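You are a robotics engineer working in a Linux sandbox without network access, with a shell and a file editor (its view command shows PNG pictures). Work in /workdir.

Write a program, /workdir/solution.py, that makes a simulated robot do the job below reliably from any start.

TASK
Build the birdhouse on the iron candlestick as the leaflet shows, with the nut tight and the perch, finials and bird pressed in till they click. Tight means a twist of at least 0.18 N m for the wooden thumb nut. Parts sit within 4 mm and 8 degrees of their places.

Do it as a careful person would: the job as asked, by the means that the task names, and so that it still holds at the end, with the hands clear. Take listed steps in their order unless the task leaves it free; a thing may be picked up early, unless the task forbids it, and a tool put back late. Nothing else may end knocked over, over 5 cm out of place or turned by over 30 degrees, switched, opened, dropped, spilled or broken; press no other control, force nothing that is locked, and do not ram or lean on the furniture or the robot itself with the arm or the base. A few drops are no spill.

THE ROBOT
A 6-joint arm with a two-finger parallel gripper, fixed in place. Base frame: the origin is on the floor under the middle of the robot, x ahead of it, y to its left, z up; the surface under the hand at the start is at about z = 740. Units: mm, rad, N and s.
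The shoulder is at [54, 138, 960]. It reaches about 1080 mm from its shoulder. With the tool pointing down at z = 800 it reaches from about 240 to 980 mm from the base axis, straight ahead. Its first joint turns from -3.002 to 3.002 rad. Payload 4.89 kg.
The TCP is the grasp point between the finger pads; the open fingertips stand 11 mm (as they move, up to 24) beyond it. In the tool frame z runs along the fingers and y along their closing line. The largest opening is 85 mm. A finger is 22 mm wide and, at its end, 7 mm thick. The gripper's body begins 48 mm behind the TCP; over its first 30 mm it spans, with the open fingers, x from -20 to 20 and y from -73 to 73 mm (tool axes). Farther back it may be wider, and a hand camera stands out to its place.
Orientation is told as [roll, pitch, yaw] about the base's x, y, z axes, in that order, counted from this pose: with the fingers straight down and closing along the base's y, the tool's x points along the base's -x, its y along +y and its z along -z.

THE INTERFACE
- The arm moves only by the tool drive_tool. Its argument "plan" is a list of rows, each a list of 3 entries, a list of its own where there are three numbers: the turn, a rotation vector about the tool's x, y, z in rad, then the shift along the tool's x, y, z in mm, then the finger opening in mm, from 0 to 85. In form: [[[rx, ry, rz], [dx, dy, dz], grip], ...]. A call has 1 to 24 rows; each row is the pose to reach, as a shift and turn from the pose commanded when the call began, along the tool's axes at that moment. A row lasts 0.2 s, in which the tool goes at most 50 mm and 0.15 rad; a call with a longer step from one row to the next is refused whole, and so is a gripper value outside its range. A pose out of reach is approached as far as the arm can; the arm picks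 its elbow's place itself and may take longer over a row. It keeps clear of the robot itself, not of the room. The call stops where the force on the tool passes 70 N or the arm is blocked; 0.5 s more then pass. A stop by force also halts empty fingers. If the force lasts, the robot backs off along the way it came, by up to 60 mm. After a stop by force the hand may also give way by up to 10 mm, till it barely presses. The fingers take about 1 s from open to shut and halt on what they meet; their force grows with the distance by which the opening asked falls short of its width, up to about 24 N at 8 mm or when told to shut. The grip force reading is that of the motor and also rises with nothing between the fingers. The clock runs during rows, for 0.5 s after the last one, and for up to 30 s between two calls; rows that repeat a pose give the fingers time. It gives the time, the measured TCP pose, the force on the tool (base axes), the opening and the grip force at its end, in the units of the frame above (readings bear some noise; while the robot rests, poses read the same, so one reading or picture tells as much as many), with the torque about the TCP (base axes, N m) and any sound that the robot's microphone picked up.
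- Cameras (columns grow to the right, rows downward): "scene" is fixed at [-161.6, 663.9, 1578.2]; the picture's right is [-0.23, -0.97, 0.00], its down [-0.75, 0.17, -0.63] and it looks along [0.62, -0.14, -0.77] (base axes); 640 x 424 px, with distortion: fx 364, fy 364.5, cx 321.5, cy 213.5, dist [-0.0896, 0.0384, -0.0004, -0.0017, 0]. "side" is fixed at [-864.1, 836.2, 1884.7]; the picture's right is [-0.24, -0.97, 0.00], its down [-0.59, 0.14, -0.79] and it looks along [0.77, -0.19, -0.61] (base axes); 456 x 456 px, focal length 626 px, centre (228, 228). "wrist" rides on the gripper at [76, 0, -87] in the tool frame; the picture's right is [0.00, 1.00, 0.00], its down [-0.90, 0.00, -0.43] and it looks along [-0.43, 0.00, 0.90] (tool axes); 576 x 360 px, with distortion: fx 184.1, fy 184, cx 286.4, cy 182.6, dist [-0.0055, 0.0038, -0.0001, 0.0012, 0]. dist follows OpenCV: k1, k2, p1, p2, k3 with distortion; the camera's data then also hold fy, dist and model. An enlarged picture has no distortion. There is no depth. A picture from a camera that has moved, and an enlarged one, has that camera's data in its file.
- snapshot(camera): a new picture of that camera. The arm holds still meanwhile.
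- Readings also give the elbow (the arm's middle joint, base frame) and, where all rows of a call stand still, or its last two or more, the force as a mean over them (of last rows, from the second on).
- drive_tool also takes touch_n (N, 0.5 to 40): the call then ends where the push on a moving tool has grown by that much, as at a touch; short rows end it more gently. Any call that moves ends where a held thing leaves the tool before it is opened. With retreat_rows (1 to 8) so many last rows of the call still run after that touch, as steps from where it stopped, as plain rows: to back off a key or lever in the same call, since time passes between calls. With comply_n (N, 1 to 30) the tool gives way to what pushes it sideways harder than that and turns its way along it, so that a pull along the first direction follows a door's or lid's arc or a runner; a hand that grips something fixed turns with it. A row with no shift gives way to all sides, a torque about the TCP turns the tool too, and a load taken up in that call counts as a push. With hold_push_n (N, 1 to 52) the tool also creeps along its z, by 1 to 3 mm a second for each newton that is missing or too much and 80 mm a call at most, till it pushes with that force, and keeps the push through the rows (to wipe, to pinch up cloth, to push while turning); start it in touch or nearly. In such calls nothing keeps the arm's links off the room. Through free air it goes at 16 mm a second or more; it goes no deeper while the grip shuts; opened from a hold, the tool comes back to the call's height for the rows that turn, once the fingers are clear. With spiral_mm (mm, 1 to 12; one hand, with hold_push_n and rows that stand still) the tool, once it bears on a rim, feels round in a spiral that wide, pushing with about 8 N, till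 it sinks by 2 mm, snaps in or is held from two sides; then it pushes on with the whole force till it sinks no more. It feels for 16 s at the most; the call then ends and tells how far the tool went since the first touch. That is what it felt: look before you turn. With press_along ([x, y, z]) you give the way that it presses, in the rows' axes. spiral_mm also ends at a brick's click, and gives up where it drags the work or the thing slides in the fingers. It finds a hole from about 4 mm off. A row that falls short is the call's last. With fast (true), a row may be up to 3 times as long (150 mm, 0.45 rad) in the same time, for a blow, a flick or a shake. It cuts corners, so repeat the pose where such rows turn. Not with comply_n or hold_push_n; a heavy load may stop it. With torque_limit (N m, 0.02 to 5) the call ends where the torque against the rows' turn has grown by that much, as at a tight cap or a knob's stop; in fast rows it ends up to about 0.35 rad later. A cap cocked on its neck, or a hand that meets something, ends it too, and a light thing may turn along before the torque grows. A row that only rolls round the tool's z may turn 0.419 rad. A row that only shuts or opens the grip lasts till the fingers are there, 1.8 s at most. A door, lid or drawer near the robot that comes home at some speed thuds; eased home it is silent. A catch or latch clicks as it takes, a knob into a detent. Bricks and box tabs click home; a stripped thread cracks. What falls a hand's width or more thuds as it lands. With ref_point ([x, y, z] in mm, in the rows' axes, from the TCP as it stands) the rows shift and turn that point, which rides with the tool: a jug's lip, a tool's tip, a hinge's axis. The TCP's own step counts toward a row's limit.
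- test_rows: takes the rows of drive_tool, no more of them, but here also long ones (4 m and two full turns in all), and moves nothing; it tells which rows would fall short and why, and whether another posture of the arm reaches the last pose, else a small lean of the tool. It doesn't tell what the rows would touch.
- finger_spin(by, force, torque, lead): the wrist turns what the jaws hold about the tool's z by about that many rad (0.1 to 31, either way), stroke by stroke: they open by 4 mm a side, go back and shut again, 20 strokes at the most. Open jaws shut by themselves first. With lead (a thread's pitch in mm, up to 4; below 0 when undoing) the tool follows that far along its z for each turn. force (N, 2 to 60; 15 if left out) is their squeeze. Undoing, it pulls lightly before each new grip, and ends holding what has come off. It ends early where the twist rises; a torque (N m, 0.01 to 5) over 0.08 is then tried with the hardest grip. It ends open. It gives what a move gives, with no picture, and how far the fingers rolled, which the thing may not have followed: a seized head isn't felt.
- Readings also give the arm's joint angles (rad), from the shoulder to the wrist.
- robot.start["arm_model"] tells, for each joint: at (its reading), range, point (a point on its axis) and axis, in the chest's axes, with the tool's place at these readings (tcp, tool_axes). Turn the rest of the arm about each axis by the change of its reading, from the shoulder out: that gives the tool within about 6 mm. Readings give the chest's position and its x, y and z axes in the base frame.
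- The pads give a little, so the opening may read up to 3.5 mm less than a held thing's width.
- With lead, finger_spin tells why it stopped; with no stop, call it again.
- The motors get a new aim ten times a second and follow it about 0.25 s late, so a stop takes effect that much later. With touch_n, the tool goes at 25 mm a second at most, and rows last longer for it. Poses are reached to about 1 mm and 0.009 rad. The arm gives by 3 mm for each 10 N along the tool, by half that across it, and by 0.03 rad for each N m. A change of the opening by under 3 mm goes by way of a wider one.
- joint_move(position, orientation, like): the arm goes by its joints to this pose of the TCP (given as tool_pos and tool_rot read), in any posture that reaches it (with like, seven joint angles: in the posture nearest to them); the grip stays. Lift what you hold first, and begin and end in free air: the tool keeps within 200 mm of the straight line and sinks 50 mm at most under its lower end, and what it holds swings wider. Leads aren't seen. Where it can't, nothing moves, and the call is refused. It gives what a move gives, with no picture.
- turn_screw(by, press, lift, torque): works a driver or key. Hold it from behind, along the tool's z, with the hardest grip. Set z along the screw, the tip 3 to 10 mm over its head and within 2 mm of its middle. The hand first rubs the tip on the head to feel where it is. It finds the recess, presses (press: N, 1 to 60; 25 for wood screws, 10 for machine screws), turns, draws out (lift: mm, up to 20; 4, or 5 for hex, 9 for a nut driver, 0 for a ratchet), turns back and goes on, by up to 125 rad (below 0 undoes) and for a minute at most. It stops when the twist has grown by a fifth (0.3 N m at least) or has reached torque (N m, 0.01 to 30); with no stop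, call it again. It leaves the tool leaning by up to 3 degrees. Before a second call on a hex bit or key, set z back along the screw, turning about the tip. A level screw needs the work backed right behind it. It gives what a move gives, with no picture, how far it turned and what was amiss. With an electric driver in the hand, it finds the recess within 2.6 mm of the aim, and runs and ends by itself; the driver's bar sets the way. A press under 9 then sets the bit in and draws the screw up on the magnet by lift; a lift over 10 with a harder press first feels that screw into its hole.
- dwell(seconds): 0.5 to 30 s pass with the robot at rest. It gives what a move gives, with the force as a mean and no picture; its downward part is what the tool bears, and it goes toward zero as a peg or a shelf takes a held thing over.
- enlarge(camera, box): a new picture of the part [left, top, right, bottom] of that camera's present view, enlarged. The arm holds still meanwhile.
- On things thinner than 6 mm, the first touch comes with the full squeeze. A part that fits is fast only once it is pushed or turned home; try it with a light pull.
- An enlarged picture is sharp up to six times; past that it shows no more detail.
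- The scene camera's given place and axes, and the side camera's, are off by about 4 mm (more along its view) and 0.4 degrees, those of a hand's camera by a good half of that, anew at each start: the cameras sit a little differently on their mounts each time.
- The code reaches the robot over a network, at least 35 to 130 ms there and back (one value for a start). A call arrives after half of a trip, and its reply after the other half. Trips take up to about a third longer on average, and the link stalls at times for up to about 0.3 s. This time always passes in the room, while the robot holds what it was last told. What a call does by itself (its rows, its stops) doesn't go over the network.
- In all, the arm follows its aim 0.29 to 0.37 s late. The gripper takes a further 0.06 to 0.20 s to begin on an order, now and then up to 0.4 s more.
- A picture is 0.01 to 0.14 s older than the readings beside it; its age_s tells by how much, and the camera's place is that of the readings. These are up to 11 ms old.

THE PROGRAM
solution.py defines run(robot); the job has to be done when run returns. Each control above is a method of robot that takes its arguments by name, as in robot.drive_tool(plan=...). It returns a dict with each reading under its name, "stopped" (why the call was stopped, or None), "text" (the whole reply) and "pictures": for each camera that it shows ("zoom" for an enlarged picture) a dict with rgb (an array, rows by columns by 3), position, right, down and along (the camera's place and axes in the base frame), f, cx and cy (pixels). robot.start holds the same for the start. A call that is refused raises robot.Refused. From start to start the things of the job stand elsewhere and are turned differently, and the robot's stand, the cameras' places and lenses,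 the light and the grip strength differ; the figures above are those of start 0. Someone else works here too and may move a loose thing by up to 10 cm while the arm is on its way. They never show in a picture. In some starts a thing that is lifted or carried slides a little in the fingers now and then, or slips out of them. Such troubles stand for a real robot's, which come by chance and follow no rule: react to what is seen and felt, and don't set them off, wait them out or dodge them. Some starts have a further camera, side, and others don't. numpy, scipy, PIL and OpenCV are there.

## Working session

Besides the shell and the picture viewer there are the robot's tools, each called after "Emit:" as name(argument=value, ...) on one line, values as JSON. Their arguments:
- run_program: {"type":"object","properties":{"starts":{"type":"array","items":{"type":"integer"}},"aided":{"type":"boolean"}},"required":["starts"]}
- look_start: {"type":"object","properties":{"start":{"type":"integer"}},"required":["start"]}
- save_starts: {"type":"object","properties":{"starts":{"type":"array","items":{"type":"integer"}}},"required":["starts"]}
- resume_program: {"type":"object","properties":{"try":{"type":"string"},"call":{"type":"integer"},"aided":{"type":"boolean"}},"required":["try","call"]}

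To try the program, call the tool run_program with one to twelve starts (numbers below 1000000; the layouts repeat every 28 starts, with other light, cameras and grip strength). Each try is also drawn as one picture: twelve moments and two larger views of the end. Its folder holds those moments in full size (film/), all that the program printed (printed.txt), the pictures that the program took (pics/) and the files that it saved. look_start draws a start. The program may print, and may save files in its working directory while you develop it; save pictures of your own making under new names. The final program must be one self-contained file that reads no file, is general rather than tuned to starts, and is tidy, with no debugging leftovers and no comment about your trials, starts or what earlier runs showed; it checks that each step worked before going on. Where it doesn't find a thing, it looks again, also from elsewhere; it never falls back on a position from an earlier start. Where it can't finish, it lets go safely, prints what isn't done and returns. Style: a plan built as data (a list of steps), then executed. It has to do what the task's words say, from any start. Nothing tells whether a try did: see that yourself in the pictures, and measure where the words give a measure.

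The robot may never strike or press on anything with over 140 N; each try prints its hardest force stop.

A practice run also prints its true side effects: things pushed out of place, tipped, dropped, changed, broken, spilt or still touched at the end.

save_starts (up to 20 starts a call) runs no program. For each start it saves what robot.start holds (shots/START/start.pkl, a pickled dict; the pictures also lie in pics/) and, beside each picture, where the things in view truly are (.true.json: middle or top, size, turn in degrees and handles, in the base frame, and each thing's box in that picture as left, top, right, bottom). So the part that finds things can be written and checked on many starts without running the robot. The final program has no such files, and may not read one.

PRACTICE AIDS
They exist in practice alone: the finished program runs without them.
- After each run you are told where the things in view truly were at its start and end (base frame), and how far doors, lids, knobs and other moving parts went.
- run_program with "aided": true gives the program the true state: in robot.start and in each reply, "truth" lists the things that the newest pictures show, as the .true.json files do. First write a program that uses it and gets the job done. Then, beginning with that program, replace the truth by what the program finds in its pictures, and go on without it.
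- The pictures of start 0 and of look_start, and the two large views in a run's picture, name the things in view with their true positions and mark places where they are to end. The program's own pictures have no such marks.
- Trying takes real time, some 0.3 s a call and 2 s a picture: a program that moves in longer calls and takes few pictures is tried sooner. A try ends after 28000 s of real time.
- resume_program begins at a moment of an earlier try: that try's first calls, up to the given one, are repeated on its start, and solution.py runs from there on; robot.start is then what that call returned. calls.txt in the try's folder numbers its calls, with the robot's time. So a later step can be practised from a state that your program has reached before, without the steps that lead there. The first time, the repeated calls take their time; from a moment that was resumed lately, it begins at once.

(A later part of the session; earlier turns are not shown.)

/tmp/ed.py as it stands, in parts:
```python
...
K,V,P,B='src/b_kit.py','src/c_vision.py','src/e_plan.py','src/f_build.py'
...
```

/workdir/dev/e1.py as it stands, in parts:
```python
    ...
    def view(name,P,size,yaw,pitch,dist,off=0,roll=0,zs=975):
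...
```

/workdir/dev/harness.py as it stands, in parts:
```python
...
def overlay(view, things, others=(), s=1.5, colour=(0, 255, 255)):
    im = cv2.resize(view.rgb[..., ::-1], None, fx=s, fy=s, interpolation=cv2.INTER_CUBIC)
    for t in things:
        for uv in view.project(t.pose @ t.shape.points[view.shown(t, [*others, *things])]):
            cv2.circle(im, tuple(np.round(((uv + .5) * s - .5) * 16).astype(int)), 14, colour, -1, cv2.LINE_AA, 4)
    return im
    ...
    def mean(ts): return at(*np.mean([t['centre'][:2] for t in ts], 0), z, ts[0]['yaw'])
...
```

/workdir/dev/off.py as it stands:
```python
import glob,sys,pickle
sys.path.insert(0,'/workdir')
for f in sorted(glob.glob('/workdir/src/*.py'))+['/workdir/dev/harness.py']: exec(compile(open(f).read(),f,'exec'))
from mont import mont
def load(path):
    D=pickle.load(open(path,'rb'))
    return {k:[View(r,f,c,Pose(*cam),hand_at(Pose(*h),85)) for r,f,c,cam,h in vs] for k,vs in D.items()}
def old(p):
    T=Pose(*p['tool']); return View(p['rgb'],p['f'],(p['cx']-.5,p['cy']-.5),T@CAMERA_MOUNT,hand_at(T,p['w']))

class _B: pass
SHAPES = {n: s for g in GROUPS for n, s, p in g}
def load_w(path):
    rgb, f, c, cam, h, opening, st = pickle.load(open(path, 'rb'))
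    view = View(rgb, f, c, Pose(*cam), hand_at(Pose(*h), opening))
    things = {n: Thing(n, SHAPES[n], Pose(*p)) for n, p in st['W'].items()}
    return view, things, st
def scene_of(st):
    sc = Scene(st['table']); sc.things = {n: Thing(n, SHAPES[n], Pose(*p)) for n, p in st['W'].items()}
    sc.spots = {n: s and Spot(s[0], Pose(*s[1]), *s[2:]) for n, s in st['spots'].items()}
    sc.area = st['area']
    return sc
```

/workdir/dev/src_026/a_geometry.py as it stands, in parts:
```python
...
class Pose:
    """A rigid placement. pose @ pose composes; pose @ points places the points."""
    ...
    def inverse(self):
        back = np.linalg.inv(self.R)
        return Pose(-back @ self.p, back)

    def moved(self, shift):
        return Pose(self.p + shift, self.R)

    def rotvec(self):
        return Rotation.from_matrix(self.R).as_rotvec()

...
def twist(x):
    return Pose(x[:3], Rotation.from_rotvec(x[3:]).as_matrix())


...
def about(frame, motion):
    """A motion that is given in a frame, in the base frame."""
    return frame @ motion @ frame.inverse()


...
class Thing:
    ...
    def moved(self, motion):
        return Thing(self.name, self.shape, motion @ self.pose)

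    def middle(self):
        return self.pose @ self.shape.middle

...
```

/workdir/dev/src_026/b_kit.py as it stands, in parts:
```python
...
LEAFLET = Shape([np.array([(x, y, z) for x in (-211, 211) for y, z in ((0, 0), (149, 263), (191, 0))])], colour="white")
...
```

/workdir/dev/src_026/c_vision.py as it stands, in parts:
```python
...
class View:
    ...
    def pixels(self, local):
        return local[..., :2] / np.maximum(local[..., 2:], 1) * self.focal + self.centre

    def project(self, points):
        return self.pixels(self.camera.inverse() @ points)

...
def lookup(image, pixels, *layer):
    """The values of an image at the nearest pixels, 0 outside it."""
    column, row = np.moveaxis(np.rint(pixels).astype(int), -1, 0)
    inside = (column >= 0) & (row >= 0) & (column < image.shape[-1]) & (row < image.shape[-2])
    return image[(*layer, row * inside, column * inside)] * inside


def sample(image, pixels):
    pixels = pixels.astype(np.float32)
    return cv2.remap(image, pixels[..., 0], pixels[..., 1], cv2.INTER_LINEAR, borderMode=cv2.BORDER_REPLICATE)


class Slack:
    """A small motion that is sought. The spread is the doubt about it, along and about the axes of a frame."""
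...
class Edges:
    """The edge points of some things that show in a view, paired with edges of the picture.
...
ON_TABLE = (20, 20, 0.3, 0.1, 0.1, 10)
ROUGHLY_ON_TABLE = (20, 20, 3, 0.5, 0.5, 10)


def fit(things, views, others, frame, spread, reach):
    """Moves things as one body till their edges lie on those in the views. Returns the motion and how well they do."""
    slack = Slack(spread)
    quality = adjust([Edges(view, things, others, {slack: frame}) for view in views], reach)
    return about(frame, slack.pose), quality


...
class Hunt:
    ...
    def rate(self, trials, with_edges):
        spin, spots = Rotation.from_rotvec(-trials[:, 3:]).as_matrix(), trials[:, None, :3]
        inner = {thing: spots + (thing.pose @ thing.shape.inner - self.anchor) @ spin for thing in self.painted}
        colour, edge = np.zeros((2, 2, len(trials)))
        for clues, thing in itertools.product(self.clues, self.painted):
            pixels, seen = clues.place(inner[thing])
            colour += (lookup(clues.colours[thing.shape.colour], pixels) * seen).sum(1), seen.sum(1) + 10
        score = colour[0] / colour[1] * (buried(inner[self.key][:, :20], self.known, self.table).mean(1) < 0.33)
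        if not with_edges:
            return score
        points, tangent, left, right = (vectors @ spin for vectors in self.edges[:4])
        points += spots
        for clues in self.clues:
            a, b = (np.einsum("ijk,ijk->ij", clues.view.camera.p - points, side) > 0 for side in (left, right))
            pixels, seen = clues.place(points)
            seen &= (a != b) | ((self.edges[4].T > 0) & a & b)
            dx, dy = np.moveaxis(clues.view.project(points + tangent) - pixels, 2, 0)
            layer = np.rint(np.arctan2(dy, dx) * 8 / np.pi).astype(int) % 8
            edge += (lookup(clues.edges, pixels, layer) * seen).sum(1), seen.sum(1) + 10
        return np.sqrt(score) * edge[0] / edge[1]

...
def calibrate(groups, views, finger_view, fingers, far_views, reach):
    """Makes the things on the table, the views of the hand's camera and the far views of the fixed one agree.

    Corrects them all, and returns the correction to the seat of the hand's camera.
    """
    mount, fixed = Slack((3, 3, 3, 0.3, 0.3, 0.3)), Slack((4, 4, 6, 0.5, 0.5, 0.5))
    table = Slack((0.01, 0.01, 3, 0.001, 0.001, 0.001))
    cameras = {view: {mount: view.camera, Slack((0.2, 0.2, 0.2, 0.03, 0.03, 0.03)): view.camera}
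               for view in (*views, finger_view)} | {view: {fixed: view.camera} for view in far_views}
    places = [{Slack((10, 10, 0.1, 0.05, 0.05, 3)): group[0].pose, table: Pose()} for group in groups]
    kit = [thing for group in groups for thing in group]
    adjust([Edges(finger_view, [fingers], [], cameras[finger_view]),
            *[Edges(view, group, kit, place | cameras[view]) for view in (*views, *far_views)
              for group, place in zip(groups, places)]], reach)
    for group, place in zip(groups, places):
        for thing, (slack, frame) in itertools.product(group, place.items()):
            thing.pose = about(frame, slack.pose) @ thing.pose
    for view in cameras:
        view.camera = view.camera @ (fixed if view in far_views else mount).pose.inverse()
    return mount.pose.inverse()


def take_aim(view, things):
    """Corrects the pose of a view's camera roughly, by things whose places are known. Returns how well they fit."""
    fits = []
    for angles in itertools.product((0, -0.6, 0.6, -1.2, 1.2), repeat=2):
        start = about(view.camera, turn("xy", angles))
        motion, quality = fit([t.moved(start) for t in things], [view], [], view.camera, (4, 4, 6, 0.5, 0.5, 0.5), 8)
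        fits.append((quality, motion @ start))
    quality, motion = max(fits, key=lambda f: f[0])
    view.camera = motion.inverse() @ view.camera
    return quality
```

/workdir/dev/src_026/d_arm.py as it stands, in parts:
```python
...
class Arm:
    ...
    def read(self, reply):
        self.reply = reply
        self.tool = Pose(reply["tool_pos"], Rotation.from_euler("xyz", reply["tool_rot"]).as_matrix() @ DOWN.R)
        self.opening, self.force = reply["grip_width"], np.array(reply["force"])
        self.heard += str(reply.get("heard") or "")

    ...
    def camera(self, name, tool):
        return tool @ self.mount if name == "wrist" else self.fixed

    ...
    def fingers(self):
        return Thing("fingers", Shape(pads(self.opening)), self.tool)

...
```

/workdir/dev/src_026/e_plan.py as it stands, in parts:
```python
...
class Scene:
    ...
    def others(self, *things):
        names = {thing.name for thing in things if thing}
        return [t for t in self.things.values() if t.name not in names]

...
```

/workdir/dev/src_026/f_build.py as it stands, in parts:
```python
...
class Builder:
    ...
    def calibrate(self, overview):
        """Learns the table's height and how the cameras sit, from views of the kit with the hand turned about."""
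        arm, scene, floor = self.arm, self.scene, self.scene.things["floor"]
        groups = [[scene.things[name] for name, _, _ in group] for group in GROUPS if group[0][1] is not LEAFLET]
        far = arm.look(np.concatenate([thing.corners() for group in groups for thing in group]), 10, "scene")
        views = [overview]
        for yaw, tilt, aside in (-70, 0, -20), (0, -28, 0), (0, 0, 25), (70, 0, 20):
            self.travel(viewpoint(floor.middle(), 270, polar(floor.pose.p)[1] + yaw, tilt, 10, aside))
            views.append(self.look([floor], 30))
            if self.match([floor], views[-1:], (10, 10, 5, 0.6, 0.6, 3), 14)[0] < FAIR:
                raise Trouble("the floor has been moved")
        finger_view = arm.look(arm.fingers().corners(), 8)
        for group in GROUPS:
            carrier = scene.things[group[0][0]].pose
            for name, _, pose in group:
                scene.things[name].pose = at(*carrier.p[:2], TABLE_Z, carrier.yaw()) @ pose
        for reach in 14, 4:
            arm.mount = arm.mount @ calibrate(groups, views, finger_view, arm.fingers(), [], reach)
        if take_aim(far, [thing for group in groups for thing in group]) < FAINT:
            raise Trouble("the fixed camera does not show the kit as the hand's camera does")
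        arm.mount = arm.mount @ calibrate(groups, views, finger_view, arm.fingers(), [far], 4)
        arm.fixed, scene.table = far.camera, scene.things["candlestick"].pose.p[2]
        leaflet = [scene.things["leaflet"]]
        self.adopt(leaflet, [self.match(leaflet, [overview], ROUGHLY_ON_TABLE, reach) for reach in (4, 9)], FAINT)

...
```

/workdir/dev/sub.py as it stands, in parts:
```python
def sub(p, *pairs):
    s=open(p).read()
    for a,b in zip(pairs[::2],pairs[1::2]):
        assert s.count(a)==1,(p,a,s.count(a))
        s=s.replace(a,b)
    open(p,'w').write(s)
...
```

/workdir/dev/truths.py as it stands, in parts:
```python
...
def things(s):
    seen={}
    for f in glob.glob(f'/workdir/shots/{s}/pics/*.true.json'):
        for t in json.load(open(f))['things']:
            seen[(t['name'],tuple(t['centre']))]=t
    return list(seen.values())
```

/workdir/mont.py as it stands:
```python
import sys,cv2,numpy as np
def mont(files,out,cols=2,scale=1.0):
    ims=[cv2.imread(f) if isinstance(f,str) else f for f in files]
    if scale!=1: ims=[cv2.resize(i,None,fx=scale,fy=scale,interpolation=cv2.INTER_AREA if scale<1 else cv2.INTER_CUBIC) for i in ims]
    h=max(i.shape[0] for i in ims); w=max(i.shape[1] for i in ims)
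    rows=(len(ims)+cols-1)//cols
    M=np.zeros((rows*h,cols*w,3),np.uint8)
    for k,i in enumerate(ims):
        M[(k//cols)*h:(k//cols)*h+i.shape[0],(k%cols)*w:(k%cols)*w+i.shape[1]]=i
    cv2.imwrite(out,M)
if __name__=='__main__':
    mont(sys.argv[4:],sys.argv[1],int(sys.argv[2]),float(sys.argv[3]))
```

View /tmp/c_027_start41.png

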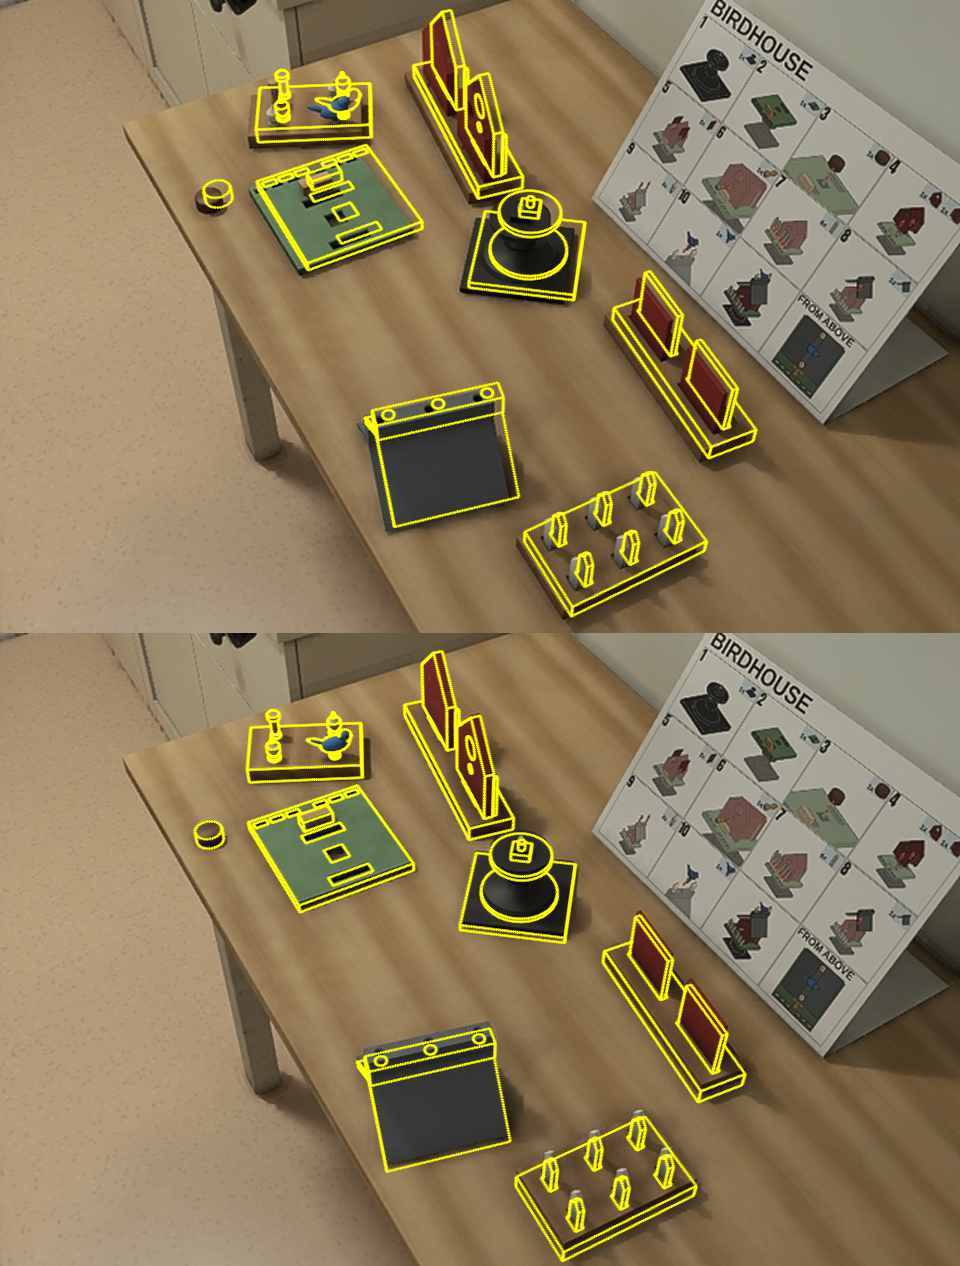

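View /tmp/c_027_start31.png

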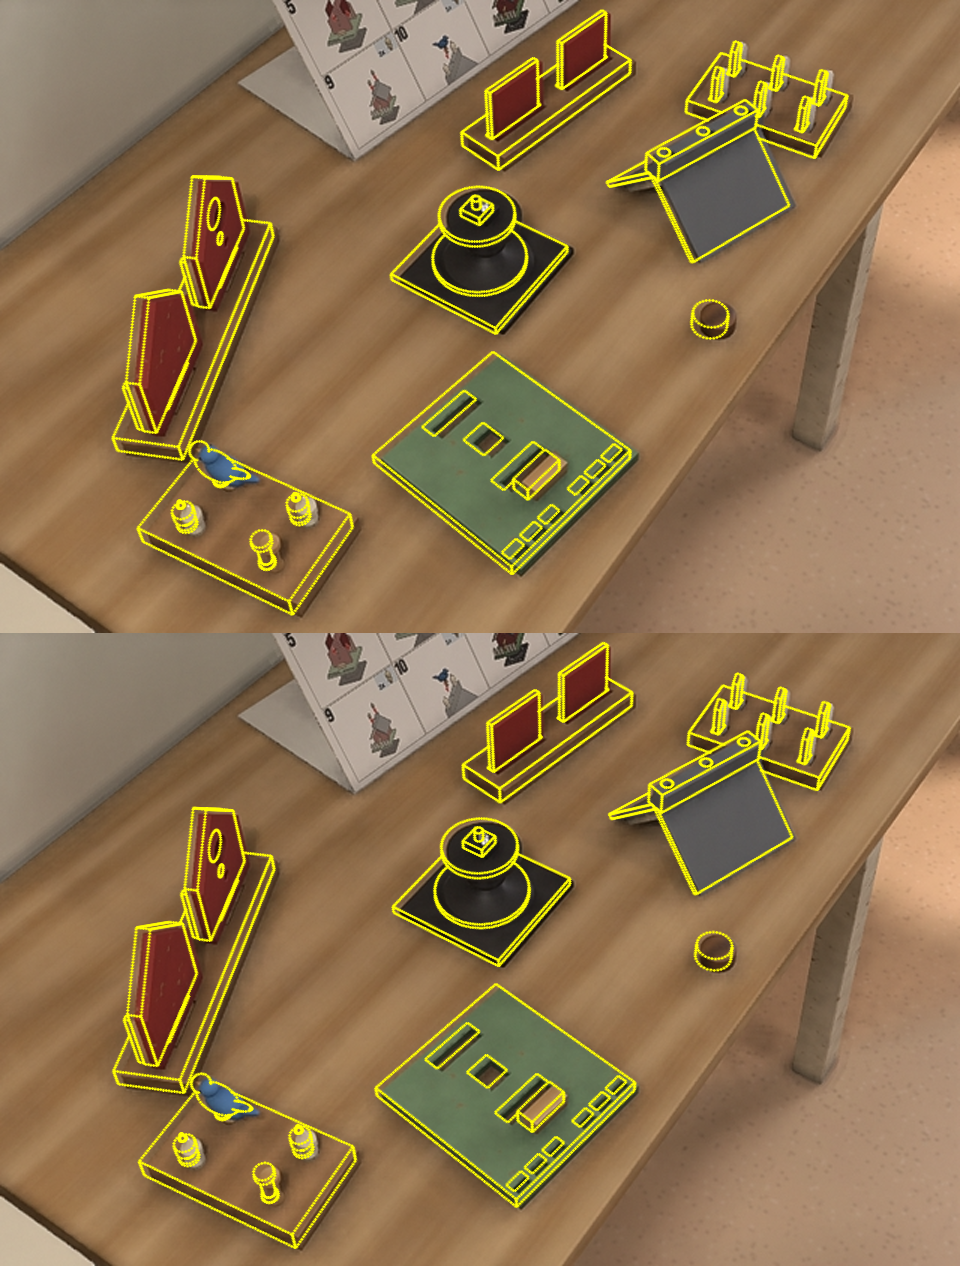

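```bash
cd /workdir && ls runs/*/s0010.pkl | wc -l && cat > dev/c2.py <<'E'
exec(open('/workdir/dev/off.py').read())
import time
def pp(P): return ' '.join('%6.1f' % v for v in P.p) + ' /' + ' '.join('%5.2f' % v for v in np.degrees(P.rotvec()))
def aim2(view, things):
    edges, random = Edges(view, things, [], {}), np.random.default_rng(0)
    pick = random.choice(len(edges.points), 500, p=edges.length / edges.length.sum())
    local, tangent = view.camera.inverse() @ edges.points[pick], edges.tangent[pick] @ view.camera.R
    dx, dy = (view.pixels(local + tangent) - view.pixels(local)).T
    layer = np.rint(np.arctan2(dy, dx) * 8 / np.pi).astype(int) % 8
    spread = np.r_[4, 4, 6, np.radians([0.5] * 3)]
    trials = np.zeros((1, 6))
    for scatter, blur, n in ((1.3, 2, 20000), (0.4, 1.5, 6000), (0.2, 1, 6000), (0.1, 0.7, 6000)):
        maps = np.array([cv2.GaussianBlur(m, (0, 0), blur) for m in view.edge_maps])
        trials = np.r_[trials, random.choice(trials, n) + random.normal(0, scatter, (n, 6)) * spread]
        scores = np.concatenate([lookup(maps, view.pixels(local + t[:, None, :3] + np.cross(t[:, None, 3:], local)), layer).mean(1) for t in np.array_split(trials, 30)])
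        trials = trials[np.argsort(-scores)[:40]]
    fits = []
    for t in trials[:3]:
        start = about(view.camera, twist(t))
        motion, quality = fit([x.moved(start) for x in things], [view], [], view.camera, (4, 4, 6, 0.5, 0.5, 0.5), 2)
        fits.append((quality, motion @ start))
    quality, motion = max(fits, key=lambda f: f[0])
    view.camera = motion.inverse() @ view.camera
    return quality
for p in sorted(glob.glob('runs/*/s0010.pkl')):
    d=p[:-9]
    if sys.argv[1:] and not any(a in d for a in sys.argv[1:]): continue
    try:
        v,_,st0=load_w(p)
        st=pickle.load(open(sorted(glob.glob(d+'step00_*.pkl'))[0],'rb'))
    except Exception as e: print(d,e); continue
    sc=scene_of(st); things=[t for t in sc.others() if t.shape is not LEAFLET]
    nom=v.camera; fx=Pose(*st['fixed'])
    v.camera=fx; m,q0=fit(things,[v],[],v.camera,(.1,.1,.1,.01,.01,.01),1)
    v.camera=nom; t0=time.time(); q=aim2(v,things); t=time.time()-t0
    pt=sc.things['floor'].pose.p+Z*60
    dd=(v.camera.inverse()@pt)-(fx.inverse()@pt)
    print(d[5:-1].ljust(12),'old %.2f'%q0,pp(nom.inverse()@fx),'| new %.2f'%q,pp(nom.inverse()@v.camera),'| d',dd.round(1),'%.1fs'%t,flush=True)
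    cv2.imwrite(f'/tmp/c2_{d[5:-1]}.png',overlay(v,things,s=1.5))
E
python3 dev/c2.py
```

```text
34
022_start3   old 0.77   -0.5    0.4   -2.1 / 0.13  0.27 -0.09 | new 0.77   -0.8    0.0   -2.2 / 0.11  0.28 -0.10 | d [-0.  -0.   0.1] 1.3s
022_start5   old 0.55   14.5   -1.5    9.4 /-0.13 -0.79 -0.18 | new 0.55   15.7   -2.0    9.8 /-0.14 -0.84 -0.13 | d [-0.   0.1 -0.3] 1.5s
022_start6   old 0.74   -3.6    3.2    1.5 / 0.32 -0.00 -0.31 | new 0.74   -3.9    3.3    1.5 / 0.32  0.01 -0.32 | d [ 0. -0.  0.] 1.4s
023_start0   old 0.79   -1.2    2.6    4.8 / 0.37  0.23 -0.43 | new 0.79   -1.1    2.5    4.7 / 0.36  0.22 -0.43 | d [-0.   0.   0.1] 1.4s
023_start2   old 0.70   -1.7    3.4    6.6 / 0.21 -0.15 -0.15 | new 0.70   -1.6    2.8    6.4 / 0.18 -0.15 -0.14 | d [-0.   0.   0.1] 1.3s
023_start3   old 0.77   -0.8   -0.0   -2.2 / 0.13  0.30 -0.16 | new 0.77   -0.7   -0.0   -2.2 / 0.13  0.29 -0.16 | d [-0.  0.  0.] 1.3s
023_start4   old 0.32    7.4   -0.6    3.1 /-0.05 -0.45 -0.06 | new 0.70    1.2    1.0    2.9 / 0.11  0.20 -0.10 | d [-6.3  1.5 -1.9] 1.4s
023_start5   old 0.73    2.1    0.3    4.0 /-0.05 -0.31 -0.35 | new 0.73    2.1    0.5    4.2 /-0.04 -0.32 -0.35 | d [ 0.   0.  -0.2] 1.4s
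023_start6   old 0.74   -5.4    3.2    0.3 / 0.32  0.09 -0.27 | new 0.74   -5.4    2.6    0.1 / 0.29  0.10 -0.26 | d [0.  0.  0.1] 1.4s
023_start7   old 0.81    0.2   -0.4    3.2 / 0.30  0.10  0.09 | new 0.82    0.2   -0.4    3.2 / 0.29  0.10  0.09 | d [-0.   0.   0.1] 1.5s
023_start8   old 0.72    2.9   -1.1    2.5 / 0.44 -0.18  0.00 | new 0.72    2.4   -1.6    2.5 / 0.41 -0.15 -0.02 | d [0.  0.1 0.1] 1.4s
024_start0   old 0.79   -0.8    3.0    4.8 / 0.39  0.21 -0.43 | new 0.79   -0.7    3.0    4.8 / 0.40  0.21 -0.43 | d [-0. -0. -0.] 1.3s
024_start10  old 0.76    0.8    3.3    9.6 / 0.32 -0.26  0.27 | new 0.76    0.9    3.2    9.6 / 0.32 -0.26  0.28 | d [-0.  0.  0.] 1.3s
024_start2   old 0.69   -0.7    3.0    6.4 / 0.18 -0.19 -0.14 | new 0.69   -0.9    2.5    6.2 / 0.16 -0.19 -0.14 | d [-0.   0.   0.2] 1.3s
024_start3   old 0.77   -1.5   -0.1   -2.6 / 0.11  0.34 -0.11 | new 0.77   -1.3   -0.7   -2.7 / 0.08  0.33 -0.10 | d [-0.   0.   0.2] 1.3s
024_start4   old 0.70    0.2    1.5    3.1 / 0.14  0.25 -0.11 | new 0.70    0.6    1.3    3.1 / 0.13  0.23 -0.09 | d [-0.  0.  0.] 1.3s
024_start7   old 0.81    0.2    0.8    3.6 / 0.34  0.10  0.10 | new 0.81    0.4    0.1    3.3 / 0.32  0.09  0.09 | d [-0.   0.1  0.3] 1.4s
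024_start8   old 0.72    3.3   -1.1    2.6 / 0.44 -0.21 -0.04 | new 0.72    3.0   -1.6    2.6 / 0.41 -0.19 -0.06 | d [0.  0.1 0.1] 1.3s
024_start9   old 0.84    0.0    4.0   -5.8 / 0.53 -0.22  0.17 | new 0.84   -0.1    4.0   -5.7 / 0.53 -0.21  0.16 | d [ 0. -0. -0.] 1.3s
025_start1   old 0.76   -2.5   -1.5    5.6 / 0.44 -0.13  0.06 | new 0.76   -2.4   -1.4    5.6 / 0.45 -0.14  0.06 | d [-0. -0. -0.] 1.4s
025_start10  old 0.75    1.2    3.3    9.7 / 0.32 -0.29  0.27 | new 0.75    1.2    3.2    9.6 / 0.31 -0.29  0.27 | d [-0.  0.  0.] 1.3s
025_start11  old 0.80   -3.1    3.3    4.4 /-0.12  0.32  0.01 | new 0.80   -3.3    3.3    4.4 /-0.12  0.33  0.01 | d [ 0. -0. -0.] 1.4s
025_start12  old 0.75   -3.0    0.0   -5.6 /-0.07 -0.01 -0.32 | new 0.76   -4.3   -0.5   -5.6 /-0.09  0.04 -0.35 | d [0.1 0.1 0. ] 1.3s
025_start13  old 0.80    0.7    3.3    6.1 /-0.49  0.20  0.51 | new 0.80    0.9    3.1    6.1 /-0.50  0.19  0.52 | d [-0.  0.  0.] 1.3s
025_start2   old 0.69   -1.5    3.6    6.9 / 0.22 -0.16 -0.12 | new 0.69   -1.3    3.2    6.9 / 0.20 -0.18 -0.11 | d [-0.   0.   0.1] 1.3s
025_start4   old 0.70    1.2    1.2    3.0 / 0.13  0.20 -0.15 | new 0.70    1.2    0.8    2.8 / 0.10  0.20 -0.15 | d [-0.   0.   0.1] 1.3s
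025_start5   old 0.73    1.8    0.1    4.4 /-0.05 -0.31 -0.34 | new 0.73    1.9    0.1    4.4 /-0.05 -0.32 -0.34 | d [-0.  0. -0.] 1.4s
027_start28  old 0.78   -3.9    1.1    2.2 / 0.03  0.13  0.30 | new 0.78   -3.9    1.1    2.2 / 0.03  0.13  0.30 | d [-0.  0.  0.] 1.5s
027_start29  old 0.75    1.1    2.7    0.2 / 0.41  0.35 -0.10 | new 0.75    1.2    3.0    0.4 / 0.42  0.35 -0.10 | d [ 0.   0.  -0.1] 1.4s
027_start31  old 0.36   -8.7   10.6    6.7 / 0.38  0.25  0.10 | new 0.78   -1.8    1.0    1.7 / 0.12 -0.20  0.32 | d [3.3 4.1 6.3] 1.5s
027_start34  old 0.80   -1.0    6.6   -3.3 / 0.10 -0.04  0.08 | new 0.80   -1.3    5.8   -3.5 / 0.06 -0.02  0.06 | d [-0.   0.1  0.2] 1.4s
027_start36  old 0.76    0.2    0.2   -2.6 /-0.37 -0.16 -0.11 | new 0.76    0.2    0.2   -2.6 /-0.37 -0.16 -0.11 | d [-0. -0. -0.] 1.3s
027_start37  old 0.75   -0.2   -1.2    1.4 / 0.28  0.14  0.51 | new 0.75   -0.1   -1.5    1.4 / 0.27  0.14  0.51 | d [-0.   0.   0.1] 1.4s
027_start41  old 0.50   -5.4  -25.3   -6.9 /-0.57  0.64 -0.06 | new 0.78   -0.4    4.3   -3.4 / 0.47  0.45  0.07 | d [-0.4 -3.2 -0.9] 1.4s
```

View /tmp/c2_022_start5.png

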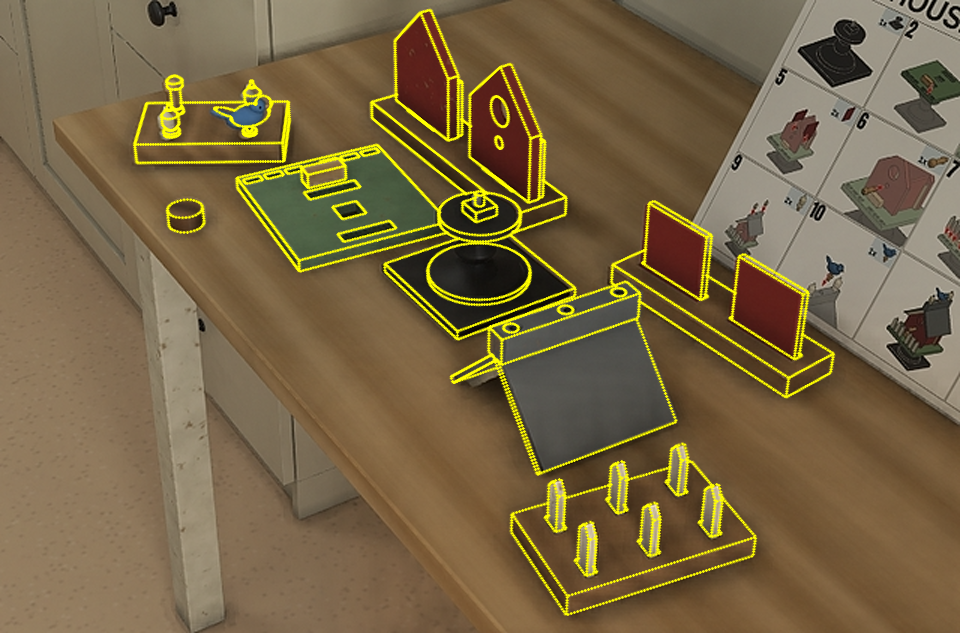

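```bash
cd /workdir && grep -n "mount" runs/02[2-7]_start*/log.txt | cut -c1-140; ls runs/027_start35 | grep -c pkl; ls runs/027_start35 | grep -E "^s0|step" | head
```

```text
runs/022_start3/log.txt:28:  mount 0.5 2.8 -1.6 / -0.1 -0.0 -0.2 table 740.0 fixed -0.5 0.4 -2.1 / 0.1 0.3 -0.1
runs/022_start5/log.txt:29:  mount 0.5 1.2 -3.2 / 0.4 -0.1 0.0 table 740.2 fixed 14.5 -1.5 9.4 / -0.1 -0.8 -0.2
runs/022_start6/log.txt:28:  mount 0.2 1.2 -3.6 / -0.1 0.1 -0.0 table 739.8 fixed -3.6 3.2 1.5 / 0.3 -0.0 -0.3
runs/022_start7/log.txt:35:  mount 1.0 1.1 -4.3 / -0.0 -0.2 0.1 table 740.4 fixed -1.5 0.1 4.3 / 0.3 0.2 0.1
runs/023_start0/log.txt:20:  mount 1.4 -4.0 -0.9 / 0.0 0.0 -0.1 table 740.3 fixed -1.2 2.6 4.8 / 0.4 0.2 -0.4
runs/023_start2/log.txt:20:  mount -0.1 0.0 0.4 / 0.2 0.0 -0.1 table 740.0 fixed -1.7 3.4 6.6 / 0.2 -0.1 -0.2
runs/023_start3/log.txt:20:  mount 0.5 2.6 -1.6 / -0.1 0.0 -0.2 table 740.1 fixed -0.8 -0.0 -2.2 / 0.1 0.3 -0.2
runs/023_start4/log.txt:20:  mount 0.9 -2.0 -4.4 / 0.2 0.0 0.0 table 740.4 fixed 7.4 -0.6 3.1 / -0.1 -0.4 -0.1
runs/023_start5/log.txt:22:  mount 0.2 0.9 -3.0 / 0.2 -0.0 -0.1 table 740.3 fixed 2.1 0.3 4.0 / -0.1 -0.3 -0.3
runs/023_start6/log.txt:20:  mount 0.5 1.0 -3.6 / -0.1 0.0 0.1 table 739.8 fixed -5.4 3.2 0.3 / 0.3 0.1 -0.3
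runs/023_start7/log.txt:20:  mount 1.0 1.2 -4.3 / 0.0 -0.2 0.0 table 740.4 fixed 0.2 -0.4 3.2 / 0.3 0.1 0.1
runs/023_start8/log.txt:20:  mount -1.2 0.9 0.0 / 0.1 -0.2 0.1 table 740.0 fixed 2.9 -1.1 2.5 / 0.4 -0.2 0.0
runs/024_start0/log.txt:20:  mount 1.4 -4.0 -0.9 / 0.0 0.1 -0.1 table 740.2 fixed -0.8 3.0 4.8 / 0.4 0.2 -0.4
runs/024_start10/log.txt:20:  mount -3.3 -1.5 -3.3 / 0.0 -0.2 -0.2 table 740.1 fixed 0.8 3.3 9.6 / 0.3 -0.3 0.3
runs/024_start2/log.txt:20:  mount -0.2 0.1 0.4 / 0.2 0.0 -0.1 table 739.9 fixed -0.7 3.0 6.4 / 0.2 -0.2 -0.1
runs/024_start3/log.txt:20:  mount 0.5 2.6 -1.6 / -0.2 -0.0 -0.2 table 740.2 fixed -1.5 -0.1 -2.6 / 0.1 0.3 -0.1
runs/024_start4/log.txt:20:  mount 1.2 -2.1 -4.3 / 0.1 -0.1 0.0 table 740.4 fixed 0.2 1.5 3.1 / 0.1 0.2 -0.1
runs/024_start7/log.txt:20:  mount 0.9 1.1 -4.2 / 0.0 -0.2 0.0 table 740.3 fixed 0.2 0.8 3.6 / 0.3 0.1 0.1
runs/024_start8/log.txt:20:  mount -1.2 0.8 0.0 / 0.1 -0.1 0.0 table 739.9 fixed 3.3 -1.1 2.6 / 0.4 -0.2 -0.0
runs/024_start9/log.txt:20:  mount -1.4 1.4 -0.4 / 0.1 -0.2 0.4 table 740.1 fixed 0.0 4.0 -5.8 / 0.5 -0.2 0.2
runs/025_start1/log.txt:21:  mount 1.4 1.2 -2.1 / -0.2 -0.1 0.2 table 740.1 fixed -2.5 -1.5 5.6 / 0.4 -0.1 0.1
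runs/025_start10/log.txt:21:  mount -3.4 -1.5 -3.4 / 0.0 -0.2 -0.3 table 740.1 fixed 1.2 3.3 9.7 / 0.3 -0.3 0.3
runs/025_start11/log.txt:21:  mount -1.2 1.7 -0.9 / 0.1 -0.0 -0.2 table 740.1 fixed -3.1 3.3 4.4 / -0.1 0.3 0.0
runs/025_start12/log.txt:21:  mount -0.6 0.3 -3.6 / -0.1 -0.1 0.2 table 740.0 fixed -3.0 0.0 -5.6 / -0.1 -0.0 -0.3
runs/025_start13/log.txt:21:  mount -0.3 -2.3 -0.3 / 0.0 -0.1 -0.2 table 739.9 fixed 0.7 3.3 6.1 / -0.5 0.2 0.5
runs/025_start2/log.txt:21:  mount -0.2 0.1 0.3 / 0.2 0.0 -0.1 table 740.0 fixed -1.5 3.6 6.9 / 0.2 -0.2 -0.1
runs/025_start4/log.txt:21:  mount 1.0 -2.2 -4.4 / 0.1 0.0 0.0 table 740.4 fixed 1.2 1.2 3.0 / 0.1 0.2 -0.2
runs/025_start5/log.txt:23:  mount 0.3 1.0 -3.1 / 0.2 -0.0 -0.1 table 740.4 fixed 1.8 0.1 4.4 / -0.1 -0.3 -0.3
runs/027_start28/log.txt:21:  mount -1.4 0.3 1.5 / -0.0 -0.1 -0.1 table 740.0 fixed -3.9 1.1 2.2 / 0.0 0.1 0.3
runs/027_start29/log.txt:21:  mount -0.6 2.8 -5.7 / 0.2 -0.1 0.1 table 739.8 fixed 1.1 2.7 0.2 / 0.4 0.4 -0.1
runs/027_start31/log.txt:21:  mount -0.7 -2.4 2.1 / -0.2 -0.1 0.1 table 740.2 fixed -8.7 10.6 6.7 / 0.4 0.2 0.1
runs/027_start34/log.txt:21:  mount -1.3 1.6 2.7 / 0.3 0.3 -0.1 table 739.8 fixed -1.0 6.6 -3.3 / 0.1 -0.0 0.1
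runs/027_start35/log.txt:23:  mount -0.5 -0.2 2.5 / 0.1 -0.0 -0.1 table 740.3 fixed -4.1 3.9 1.8 / 0.2 0.1 0.1
runs/027_start36/log.txt:21:  mount -1.2 0.3 -1.7 / 0.1 0.2 -0.2 table 740.1 fixed 0.2 0.2 -2.6 / -0.4 -0.2 -0.1
runs/027_start37/log.txt:21:  mount 0.2 0.5 1.9 / -0.0 0.2 0.2 table 740.5 fixed -0.2 -1.2 1.4 / 0.3 0.1 0.5
runs/027_start41/log.txt:21:  mount 0.2 0.2 -1.7 / -0.1 -0.1 -0.2 table 739.9 fixed -5.4 -25.3 -6.9 / -0.6 0.6 -0.1
297
s0018.pkl
s0050.pkl
s0080.pkl
s0127.pkl
s0202.pkl
s0239.pkl
s0275.pkl
s0310.pkl
s0401.pkl
s0476.pkl
```

```bash
cd /workdir && cat > /tmp/e.py <<'E'
exec(open('dev/sub.py').read())
s=open('src/c_vision.py').read()
i=s.index('def take_aim')
s=s[:i]+'''def take_aim(view, things):
    """Corrects the pose of the fixed camera's view, by things whose places are known. Returns how well they fit."""
    edges, random, trials = Edges(view, things, [], {}), np.random.default_rng(0), np.zeros((1, 6))
    some = random.choice(len(edges.points), 500, p=edges.length / edges.length.sum())
    local = view.camera.inverse() @ edges.points[some]
    layer = layer_of(view.pixels(local + edges.tangent[some] @ view.camera.R) - view.pixels(local))
    for scatter, blur, count in (1.3, 2, 30000), (0.4, 1.5, 6000), (0.2, 1, 6000), (0.1, 0.7, 6000):
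        maps = np.array([cv2.GaussianBlur(edge_map, (0, 0), blur) for edge_map in view.edge_maps])
        noise = random.normal(0, scatter, (count, 6)) * Slack(FIXED_SEAT).stiffness ** -0.5
        trials = np.r_[trials, random.choice(trials, count) + noise]
        scores = [lookup(maps, view.pixels(local + x[..., :3] + np.cross(x[..., 3:], local)), layer).mean(1)
                  for x in np.array_split(trials[:, None], 50)]
        trials = trials[np.argsort(-np.concatenate(scores))[:40]]
    view.camera = view.camera @ twist(trials[0]).inverse()
    motion, quality = fit(things, [view], [], view.camera, FIXED_SEAT, 2)
    view.camera = motion.inverse() @ view.camera
    return quality


'''
open('src/c_vision.py','w').write(s)
sub('src/c_vision.py','''    mount, fixed = Slack((3, 3, 3, 0.3, 0.3, 0.3)), Slack((4, 4, 6, 0.5, 0.5, 0.5))
''','''    mount, fixed = Slack(WRIST_SEAT), Slack(FIXED_SEAT)
''','''ROUGHLY_ON_TABLE = (20, 20, 3, 0.5, 0.5, 10)
''','''ROUGHLY_ON_TABLE = (20, 20, 3, 0.5, 0.5, 10)
WRIST_SEAT = (3, 3, 3, 0.3, 0.3, 0.3)
FIXED_SEAT = (4, 4, 6, 0.5, 0.5, 0.5)
''','''            dx, dy = np.moveaxis(clues.view.project(points + tangent) - pixels, 2, 0)
            layer = np.rint(np.arctan2(dy, dx) * 8 / np.pi).astype(int) % 8
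''','''            layer = layer_of(clues.view.project(points + tangent) - pixels)
''','''def sample(image, pixels):''','''def layer_of(directions):
    """Which of the edge maps answers to each direction in the picture."""
    return np.rint(np.arctan2(directions[..., 1], directions[..., 0]) * 8 / np.pi).astype(int) % 8


def sample(image, pixels):''')
sub('src/f_build.py','''        arm.mount = arm.mount @ calibrate(groups, views, finger_view, arm.fingers(), [far], 4)
''','''        arm.mount = arm.mount @ calibrate(groups, views, finger_view, arm.fingers(), [far], 3)
''')
E
python3 /tmp/e.py; sed -i 's/q=aim2(v,things)/q=take_aim(v,things)/' dev/c2.py; python3 dev/c2.py 027 023_start4; grep -n "#92[0-9] \|#93[0-9] " runs/027_start35/log.txt | head -3
```

```text
023_start4   old 0.32    7.4   -0.6    3.1 /-0.05 -0.45 -0.06 | new 0.70    1.5    1.0    3.1 / 0.11  0.18 -0.10 | d [-6.3  1.5 -2.1] 1.5s
027_start28  old 0.78   -3.9    1.1    2.2 / 0.03  0.13  0.30 | new 0.78   -3.8    1.1    2.2 / 0.03  0.13  0.30 | d [-0.  0.  0.] 1.4s
027_start29  old 0.75    1.1    2.7    0.2 / 0.41  0.35 -0.10 | new 0.75    1.2    2.8    0.3 / 0.41  0.35 -0.10 | d [ 0.  0. -0.] 1.5s
027_start31  old 0.36   -8.7   10.6    6.7 / 0.38  0.25  0.10 | new 0.78   -1.5    1.3    1.7 / 0.13 -0.21  0.33 | d [3.3 4.1 6.2] 1.4s
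027_start34  old 0.80   -1.0    6.6   -3.3 / 0.10 -0.04  0.08 | new 0.80   -1.0    6.5   -3.4 / 0.09 -0.04  0.08 | d [-0.  0.  0.] 1.7s
027_start36  old 0.76    0.2    0.2   -2.6 /-0.37 -0.16 -0.11 | new 0.75   -0.0    0.0   -2.6 /-0.37 -0.15 -0.12 | d [0. 0. 0.] 1.5s
027_start37  old 0.75   -0.2   -1.2    1.4 / 0.28  0.14  0.51 | new 0.75   -0.1   -1.1    1.4 / 0.29  0.14  0.51 | d [-0. -0. -0.] 1.5s
027_start41  old 0.50   -5.4  -25.3   -6.9 /-0.57  0.64 -0.06 | new 0.78   -0.8    4.3   -3.5 / 0.47  0.46  0.06 | d [-0.4 -3.2 -0.9] 1.5s
798:    #920 t1866.8 drive 1  p[360.3, 734.9, 914.8] F[0.4, 0.5, 0.3] w85.0   
799:    #921 t1869.3 drive 9  p[355.1, 706.9, 916.0] F[-0.9, -0.2, -0.4] w85.0   
800:    #924 t1875.0 drive 18  p[344.5, 712.4, 915.6] F[-1.0, -0.2, 1.1] w85.0   
```

```bash
cd /workdir && awk '/#89[0-9] /{f=1} f{print; n++} n>75{exit}' runs/027_start35/log.txt | cut -c1-200
```

```text
    #890 t1807.1 drive 2  p[345.8, 666.9, 818.7] F[-0.4, -0.1, -0.1] w14.2   
    #891 t1809.4 drive 8  p[344.9, 667.1, 819.0] F[0.4, 0.1, -0.2] w14.2   
  v214 examine picket 1 ok 0.85 | 0.1 -0.3 -0.0 / 1.2 -0.0 0.2
  snug 0.99 of 0.97
    #895 t1816.0 drive 17  p[347.3, 705.5, 809.1] F[1.3, -1.2, 0.2] w14.2   
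    #896 t1818.2 drive 7  p[341.1, 714.1, 819.1] F[-0.6, 0.5, -0.2] w14.2   
    #897 t1819.3 drive 2  p[341.0, 714.3, 781.7] F[-0.3, 0.6, -0.3] w14.2   
  snug 0.97 of 0.99
  lined up for None
    #900 t1821.8 drive 2  p[341.3, 713.1, 773.2] F[1.0, -0.1, -0.9] w14.2   
    #901 t1824.5 drive 9 {'touch_n': 5} p[341.5, 714.1, 766.5] F[-0.4, 0.3, 0.8] w14.2 stopped in row 9: the force on the tool changed by as much a  
  left 0.1 -1.0 0.0 / 0.3 -0.0 -0.2
    #902 t1825.6 drive 1  p[341.6, 714.1, 766.5] F[-0.2, 0.2, 0.3] w20.8   
    #903 t1827.3 drive 5  p[308.6, 714.7, 817.0] F[0.0, -0.1, -1.2] w20.8   
RECOVER picket 1 325.4 714.0 742.3 / 69.4 69.6 69.0
    #904 t1830.3 drive 11  p[307.7, 713.7, 1073.2] F[0.8, -0.1, 0.1] w85.0   
    #905 t1835.1 drive 20  p[342.2, 700.5, 1070.0] F[0.4, 0.3, -0.3] w85.0   
    #906 t1836.4 drive 3  p[345.5, 700.4, 1072.8] F[0.6, 1.0, -0.1] w85.0   
    #909 t1840.5 drive 10  p[382.5, 655.0, 1072.2] F[1.2, 0.9, -0.8] w85.0   
    #910 t1841.4 drive 1  p[382.5, 655.0, 1065.9] F[-0.4, -0.1, 0.6] w85.0   
    #913 t1847.2 drive 19  p[287.9, 693.1, 1066.9] F[0.4, 0.5, 0.5] w85.0   
    #916 t1862.5 drive 9  p[361.2, 734.7, 1065.5] F[0.4, -0.3, -0.3] w85.0   
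    #917 t1864.6 drive 7  p[360.8, 733.7, 913.6] F[0.3, 0.0, 0.0] w85.0   
    #920 t1866.8 drive 1  p[360.3, 734.9, 914.8] F[0.4, 0.5, 0.3] w85.0   
    #921 t1869.3 drive 9  p[355.1, 706.9, 916.0] F[-0.9, -0.2, -0.4] w85.0   
    #924 t1875.0 drive 18  p[344.5, 712.4, 915.6] F[-1.0, -0.2, 1.1] w85.0   
    #925 t1875.9 drive 1  p[344.6, 712.3, 915.8] F[0.3, 0.4, -0.2] w85.0   
    #928 t1878.2 drive 1  p[344.5, 712.1, 917.7] F[0.2, -1.2, 0.7] w85.0   
    #929 t1881.1 drive 11  p[532.7, 685.3, 918.9] F[0.3, -1.0, -0.4] w85.0   
  v218 pin_down picket 1 ok 0.87 0.87 0.86 0.75 0.73 | -0.7 -1.4 -0.3 / -0.7 -0.1 -19.2
  v222 settle picket 1 ok 0.85 | -0.4 0.7 -0.1 / 0.8 0.2 -2.8
RECOVERED found picket 1 at [352. 714. 743.] up [ 0.  1. -0.] in None
PICK picket 1 -> picket rack cost 8.3 off 58 lean 0 w14 play 0 real 2520
    #932 t1904.3 drive 2  p[532.9, 685.7, 948.3] F[-0.2, -0.3, 0.7] w30.3   
    #933 t1909.7 drive 23  p[366.5, 700.7, 948.2] F[-0.3, 0.5, 0.5] w30.3   
    #934 t1911.4 drive 5  p[374.5, 720.2, 837.8] F[0.1, 0.4, -0.2] w30.3   
    #935 t1913.4 drive 5  p[414.1, 691.2, 805.7] F[-4.5, 10.1, 19.1] w30.2   
  !! travel Trouble the hand was stopped on its way
PICK picket 1 -> picket rack cost 8.3 off 58 lean 0 w14 play 0 real 2542
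    #936 t1919.0 drive 1  p[413.2, 688.5, 808.3] F[-8.0, 11.5, 27.5] w30.6   
  !! travel Trouble the hand was stopped on its way
PICK picket 1 -> picket rack cost 8.3 off 58 lean 0 w14 play 0 real 2556
    #937 t1924.2 drive 1  p[414.4, 689.4, 808.4] F[-7.3, 8.1, 27.7] w30.6   
  !! travel Trouble the hand was stopped on its way
PICK picket 1 -> picket rack cost 8.3 off 58 lean 0 w14 play 0 real 2570
    #938 t1930.1 drive 1  p[414.5, 689.3, 808.3] F[-6.9, 9.2, 28.0] w30.6   
  !! travel Trouble the hand was stopped on its way
PICK picket 1 -> picket rack cost 8.3 off 58 lean 0 w14 play 0 real 2586
    #939 t1936.0 drive 1  p[413.7, 687.7, 808.4] F[-2.4, 15.4, 27.4] w29.9   
  !! travel Trouble the hand was stopped on its way
PICK picket 1 -> picket rack cost 8.3 off 58 lean 0 w14 play 0 real 2602
    #940 t1941.5 drive 1  p[414.0, 687.8, 808.4] F[-3.8, 12.4, 28.7] w30.6   
  !! travel Trouble the hand was stopped on its way
PICK picket 1 -> picket rack cost 8.3 off 58 lean 0 w14 play 0 real 2617
    #941 t1947.0 drive 1  p[414.5, 688.3, 808.4] F[-4.9, 8.2, 28.3] w30.6   
  !! travel Trouble the hand was stopped on its way
PICK picket 1 -> picket rack cost 8.3 off 58 lean 0 w14 play 0 real 2633
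    #942 t1952.6 drive 1  p[414.1, 687.4, 808.8] F[-2.1, 18.0, 28.2] w30.1   
  !! travel Trouble the hand was stopped on its way
PICK picket 1 -> picket rack cost 8.3 off 58 lean 0 w14 play 0 real 2651
    #943 t1958.3 drive 1  p[414.0, 687.0, 808.7] F[-0.5, 18.0, 27.9] w30.1   
  !! travel Trouble the hand was stopped on its way
PICK picket 1 -> picket rack cost 8.3 off 58 lean 0 w14 play 0 real 2668
    #944 t1963.8 drive 1  p[415.8, 688.8, 808.2] F[-8.5, 4.5, 29.1] w30.9   
  !! travel Trouble the hand was stopped on its way
PICK picket 1 -> picket rack cost 8.3 off 58 lean 0 w14 play 0 real 2685
    #945 t1969.6 drive 1  p[416.3, 689.2, 808.1] F[-7.0, 4.4, 29.1] w30.4   
  !! travel Trouble the hand was stopped on its way
PICK picket 1 -> picket rack cost 8.3 off 58 lean 0 w14 play 0 real 2708
    #946 t1975.8 drive 1  p[414.6, 687.2, 808.2] F[0.4, 12.0, 26.9] w30.4   
  !! travel Trouble the hand was stopped on its way
PICK picket 1 -> picket rack cost 8.3 off 58 lean 0 w14 play 0 real 2725
    #947 t1981.5 drive 1  p[414.2, 685.8, 808.0] F[0.4, 11.3, 26.7] w31.0   
  !! travel Trouble the hand was stopped on its way
PICK picket 1 -> picket rack cost 8.3 off 58 lean 0 w14 play 0 real 2746
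    #948 t1987.8 drive 1  p[415.7, 688.8, 807.2] F[-0.7, 3.4, 23.4] w31.0   
```

```bash
cd /workdir && cat > dev/c3.py <<'E'
exec(open('/workdir/dev/off.py').read())
v,things,st=load_w('runs/027_start35/w0931.pkl')
sc=scene_of(st)
for n,t in sc.things.items(): print(n,t.pose, t.middle().round())
E
python3 dev/c3.py; grep -n "^93[3-6]\|#93[3-6]\|^ *93[3-6]" runs/027_start35/calls.txt | cut -c1-400; ls runs/027_start35/film runs/027_start35 | grep -v "^[vws]"; tail -20 runs/027_start35/printed.txt | cut -c1-300
```

```text
gable rack <[401.46 908.31 740.24] [ -0.05  -0.09 -40.1 ]> [401. 908. 750.]
front gable <[394.51 536.75 827.22] [  0.48  -0.21 -69.98]> [396. 538. 883.]
back gable <[473.04 565.18 826.78] [ -0.44  -0.08 108.91]> [470. 564. 882.]
wall rack <[745.35 583.38 740.31] [  0.01  -0.03 134.94]> [745. 583. 750.]
wall 1 <[419.45 588.46 827.15] [ 0.14  0.   19.6 ]> [419. 588. 866.]
wall 2 <[446.29 513.31 827.13] [-0.38  0.36 18.84]> [446. 514. 866.]
leaflet <[815.2  596.74 742.06] [ -0.24  -0.24 -47.01]> [885. 663. 873.]
floor <[432.87 550.84 826.98] [ -0.25   0.02 -70.53]> [412. 544. 829.]
roof <[626.48 495.33 740.32] [   0.02   -0.01 -128.36]> [626. 495. 786.]
picket rack <[720.41 370.65 740.03] [  0.01   0.07 142.99]> [720. 371. 749.]
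picket 1 <[326.12 714.6  744.19] [ 89.82 -22.03  89.61]> [352. 714. 744.]
picket 2 <[330.61 558.38 818.34] [ -0.42   0.21 -70.57]> [331. 558. 844.]
picket 3 <[337.93 537.61 818.4 ] [ -0.51   0.26 -70.25]> [338. 538. 844.]
picket 4 <[365.53 460.3  818.36] [ -0.29  -0.15 -70.39]> [366. 460. 844.]
picket 5 <[357.94 481.1  818.33] [ -0.26   0.22 -70.35]> [358. 481. 844.]
picket 6 <[349.44 501.32 818.97] [ -0.03  -0.1  -70.84]> [349. 501. 845.]
tray <[246.99 860.16 740.16] [ -0.02  -0.01 -31.45]> [247. 860. 751.]
perch <[388.   535.06 867.35] [ 90.14  -0.21 -69.96]> [374. 530. 867.]
finial 1 <[246.6  813.53 762.18] [ -0.02  -0.01 -31.45]> [247. 814. 774.]
finial 2 <[247.4  906.82 762.14] [ -0.02  -0.01 -31.45]> [247. 907. 774.]
bird <[288.34 881.77 762.15] [-0.01  0.02 58.55]> [286. 878. 777.]
nut <[433.23 550.65 826.69] [ -0.25   0.03 -70.53]> [433. 551. 835.]
candlestick <[433.44 550.75 740.21] [  0.08   0.05 -70.87]> [433. 551. 788.]
933:933 1909.7 s drive_tool
934:934 1911.4 s drive_tool
935:935 1913.4 s drive_tool
936:936 1919.0 s drive_tool
runs/027_start35:
calls.txt
drop_1005.pkl
drop_1125.pkl
drop_158.pkl
drop_353.pkl
drop_431.pkl
drop_555.pkl
drop_664.pkl
drop_740.pkl
drop_851.pkl
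film
film.png
log.txt
pics
printed.txt

runs/027_start35/film:
00_0s.png
01_64s.png
02_118s.png
03_283s.png
04_420s.png
05_594s.png
06_912s.png
07_1278s.png
08_1580s.png
09_1847s.png
10_2277s.png
11_2557s.png
#952 travel Trouble the hand was stopped on its way
#953 travel Trouble the hand was stopped on its way
#954 travel Trouble the hand was stopped on its way
#955 travel Trouble the hand was stopped on its way
#956 travel Trouble the hand was stopped on its way
#957 travel Trouble the hand was stopped on its way
#958 travel Trouble the hand was stopped on its way
#959 travel Trouble the hand was stopped on its way
#960 travel Trouble the hand was stopped on its way
#960 FAILED 12 the hand was stopped on its way
#1005 LET GO finial 1 at [246. 814. 118.]
#1005 travel Trouble the finial 1 slipped out
#1031 found finial 1 at [258. 815. 770.] up [1.   0.   0.03] in None
#1069 DONE 14 real 184
#1125 LET GO bird at [288. 882. 121.]
#1125 travel Trouble the bird slipped out
#1151 found bird at [262. 896. 773.] up [-0.12 -0.96  0.24] in None
#1206 found bird at [594. 454. 752.] up [-0.11 -0.98  0.14] in None
#1244 DONE 16 real 273
calls 1245 real 3566
```

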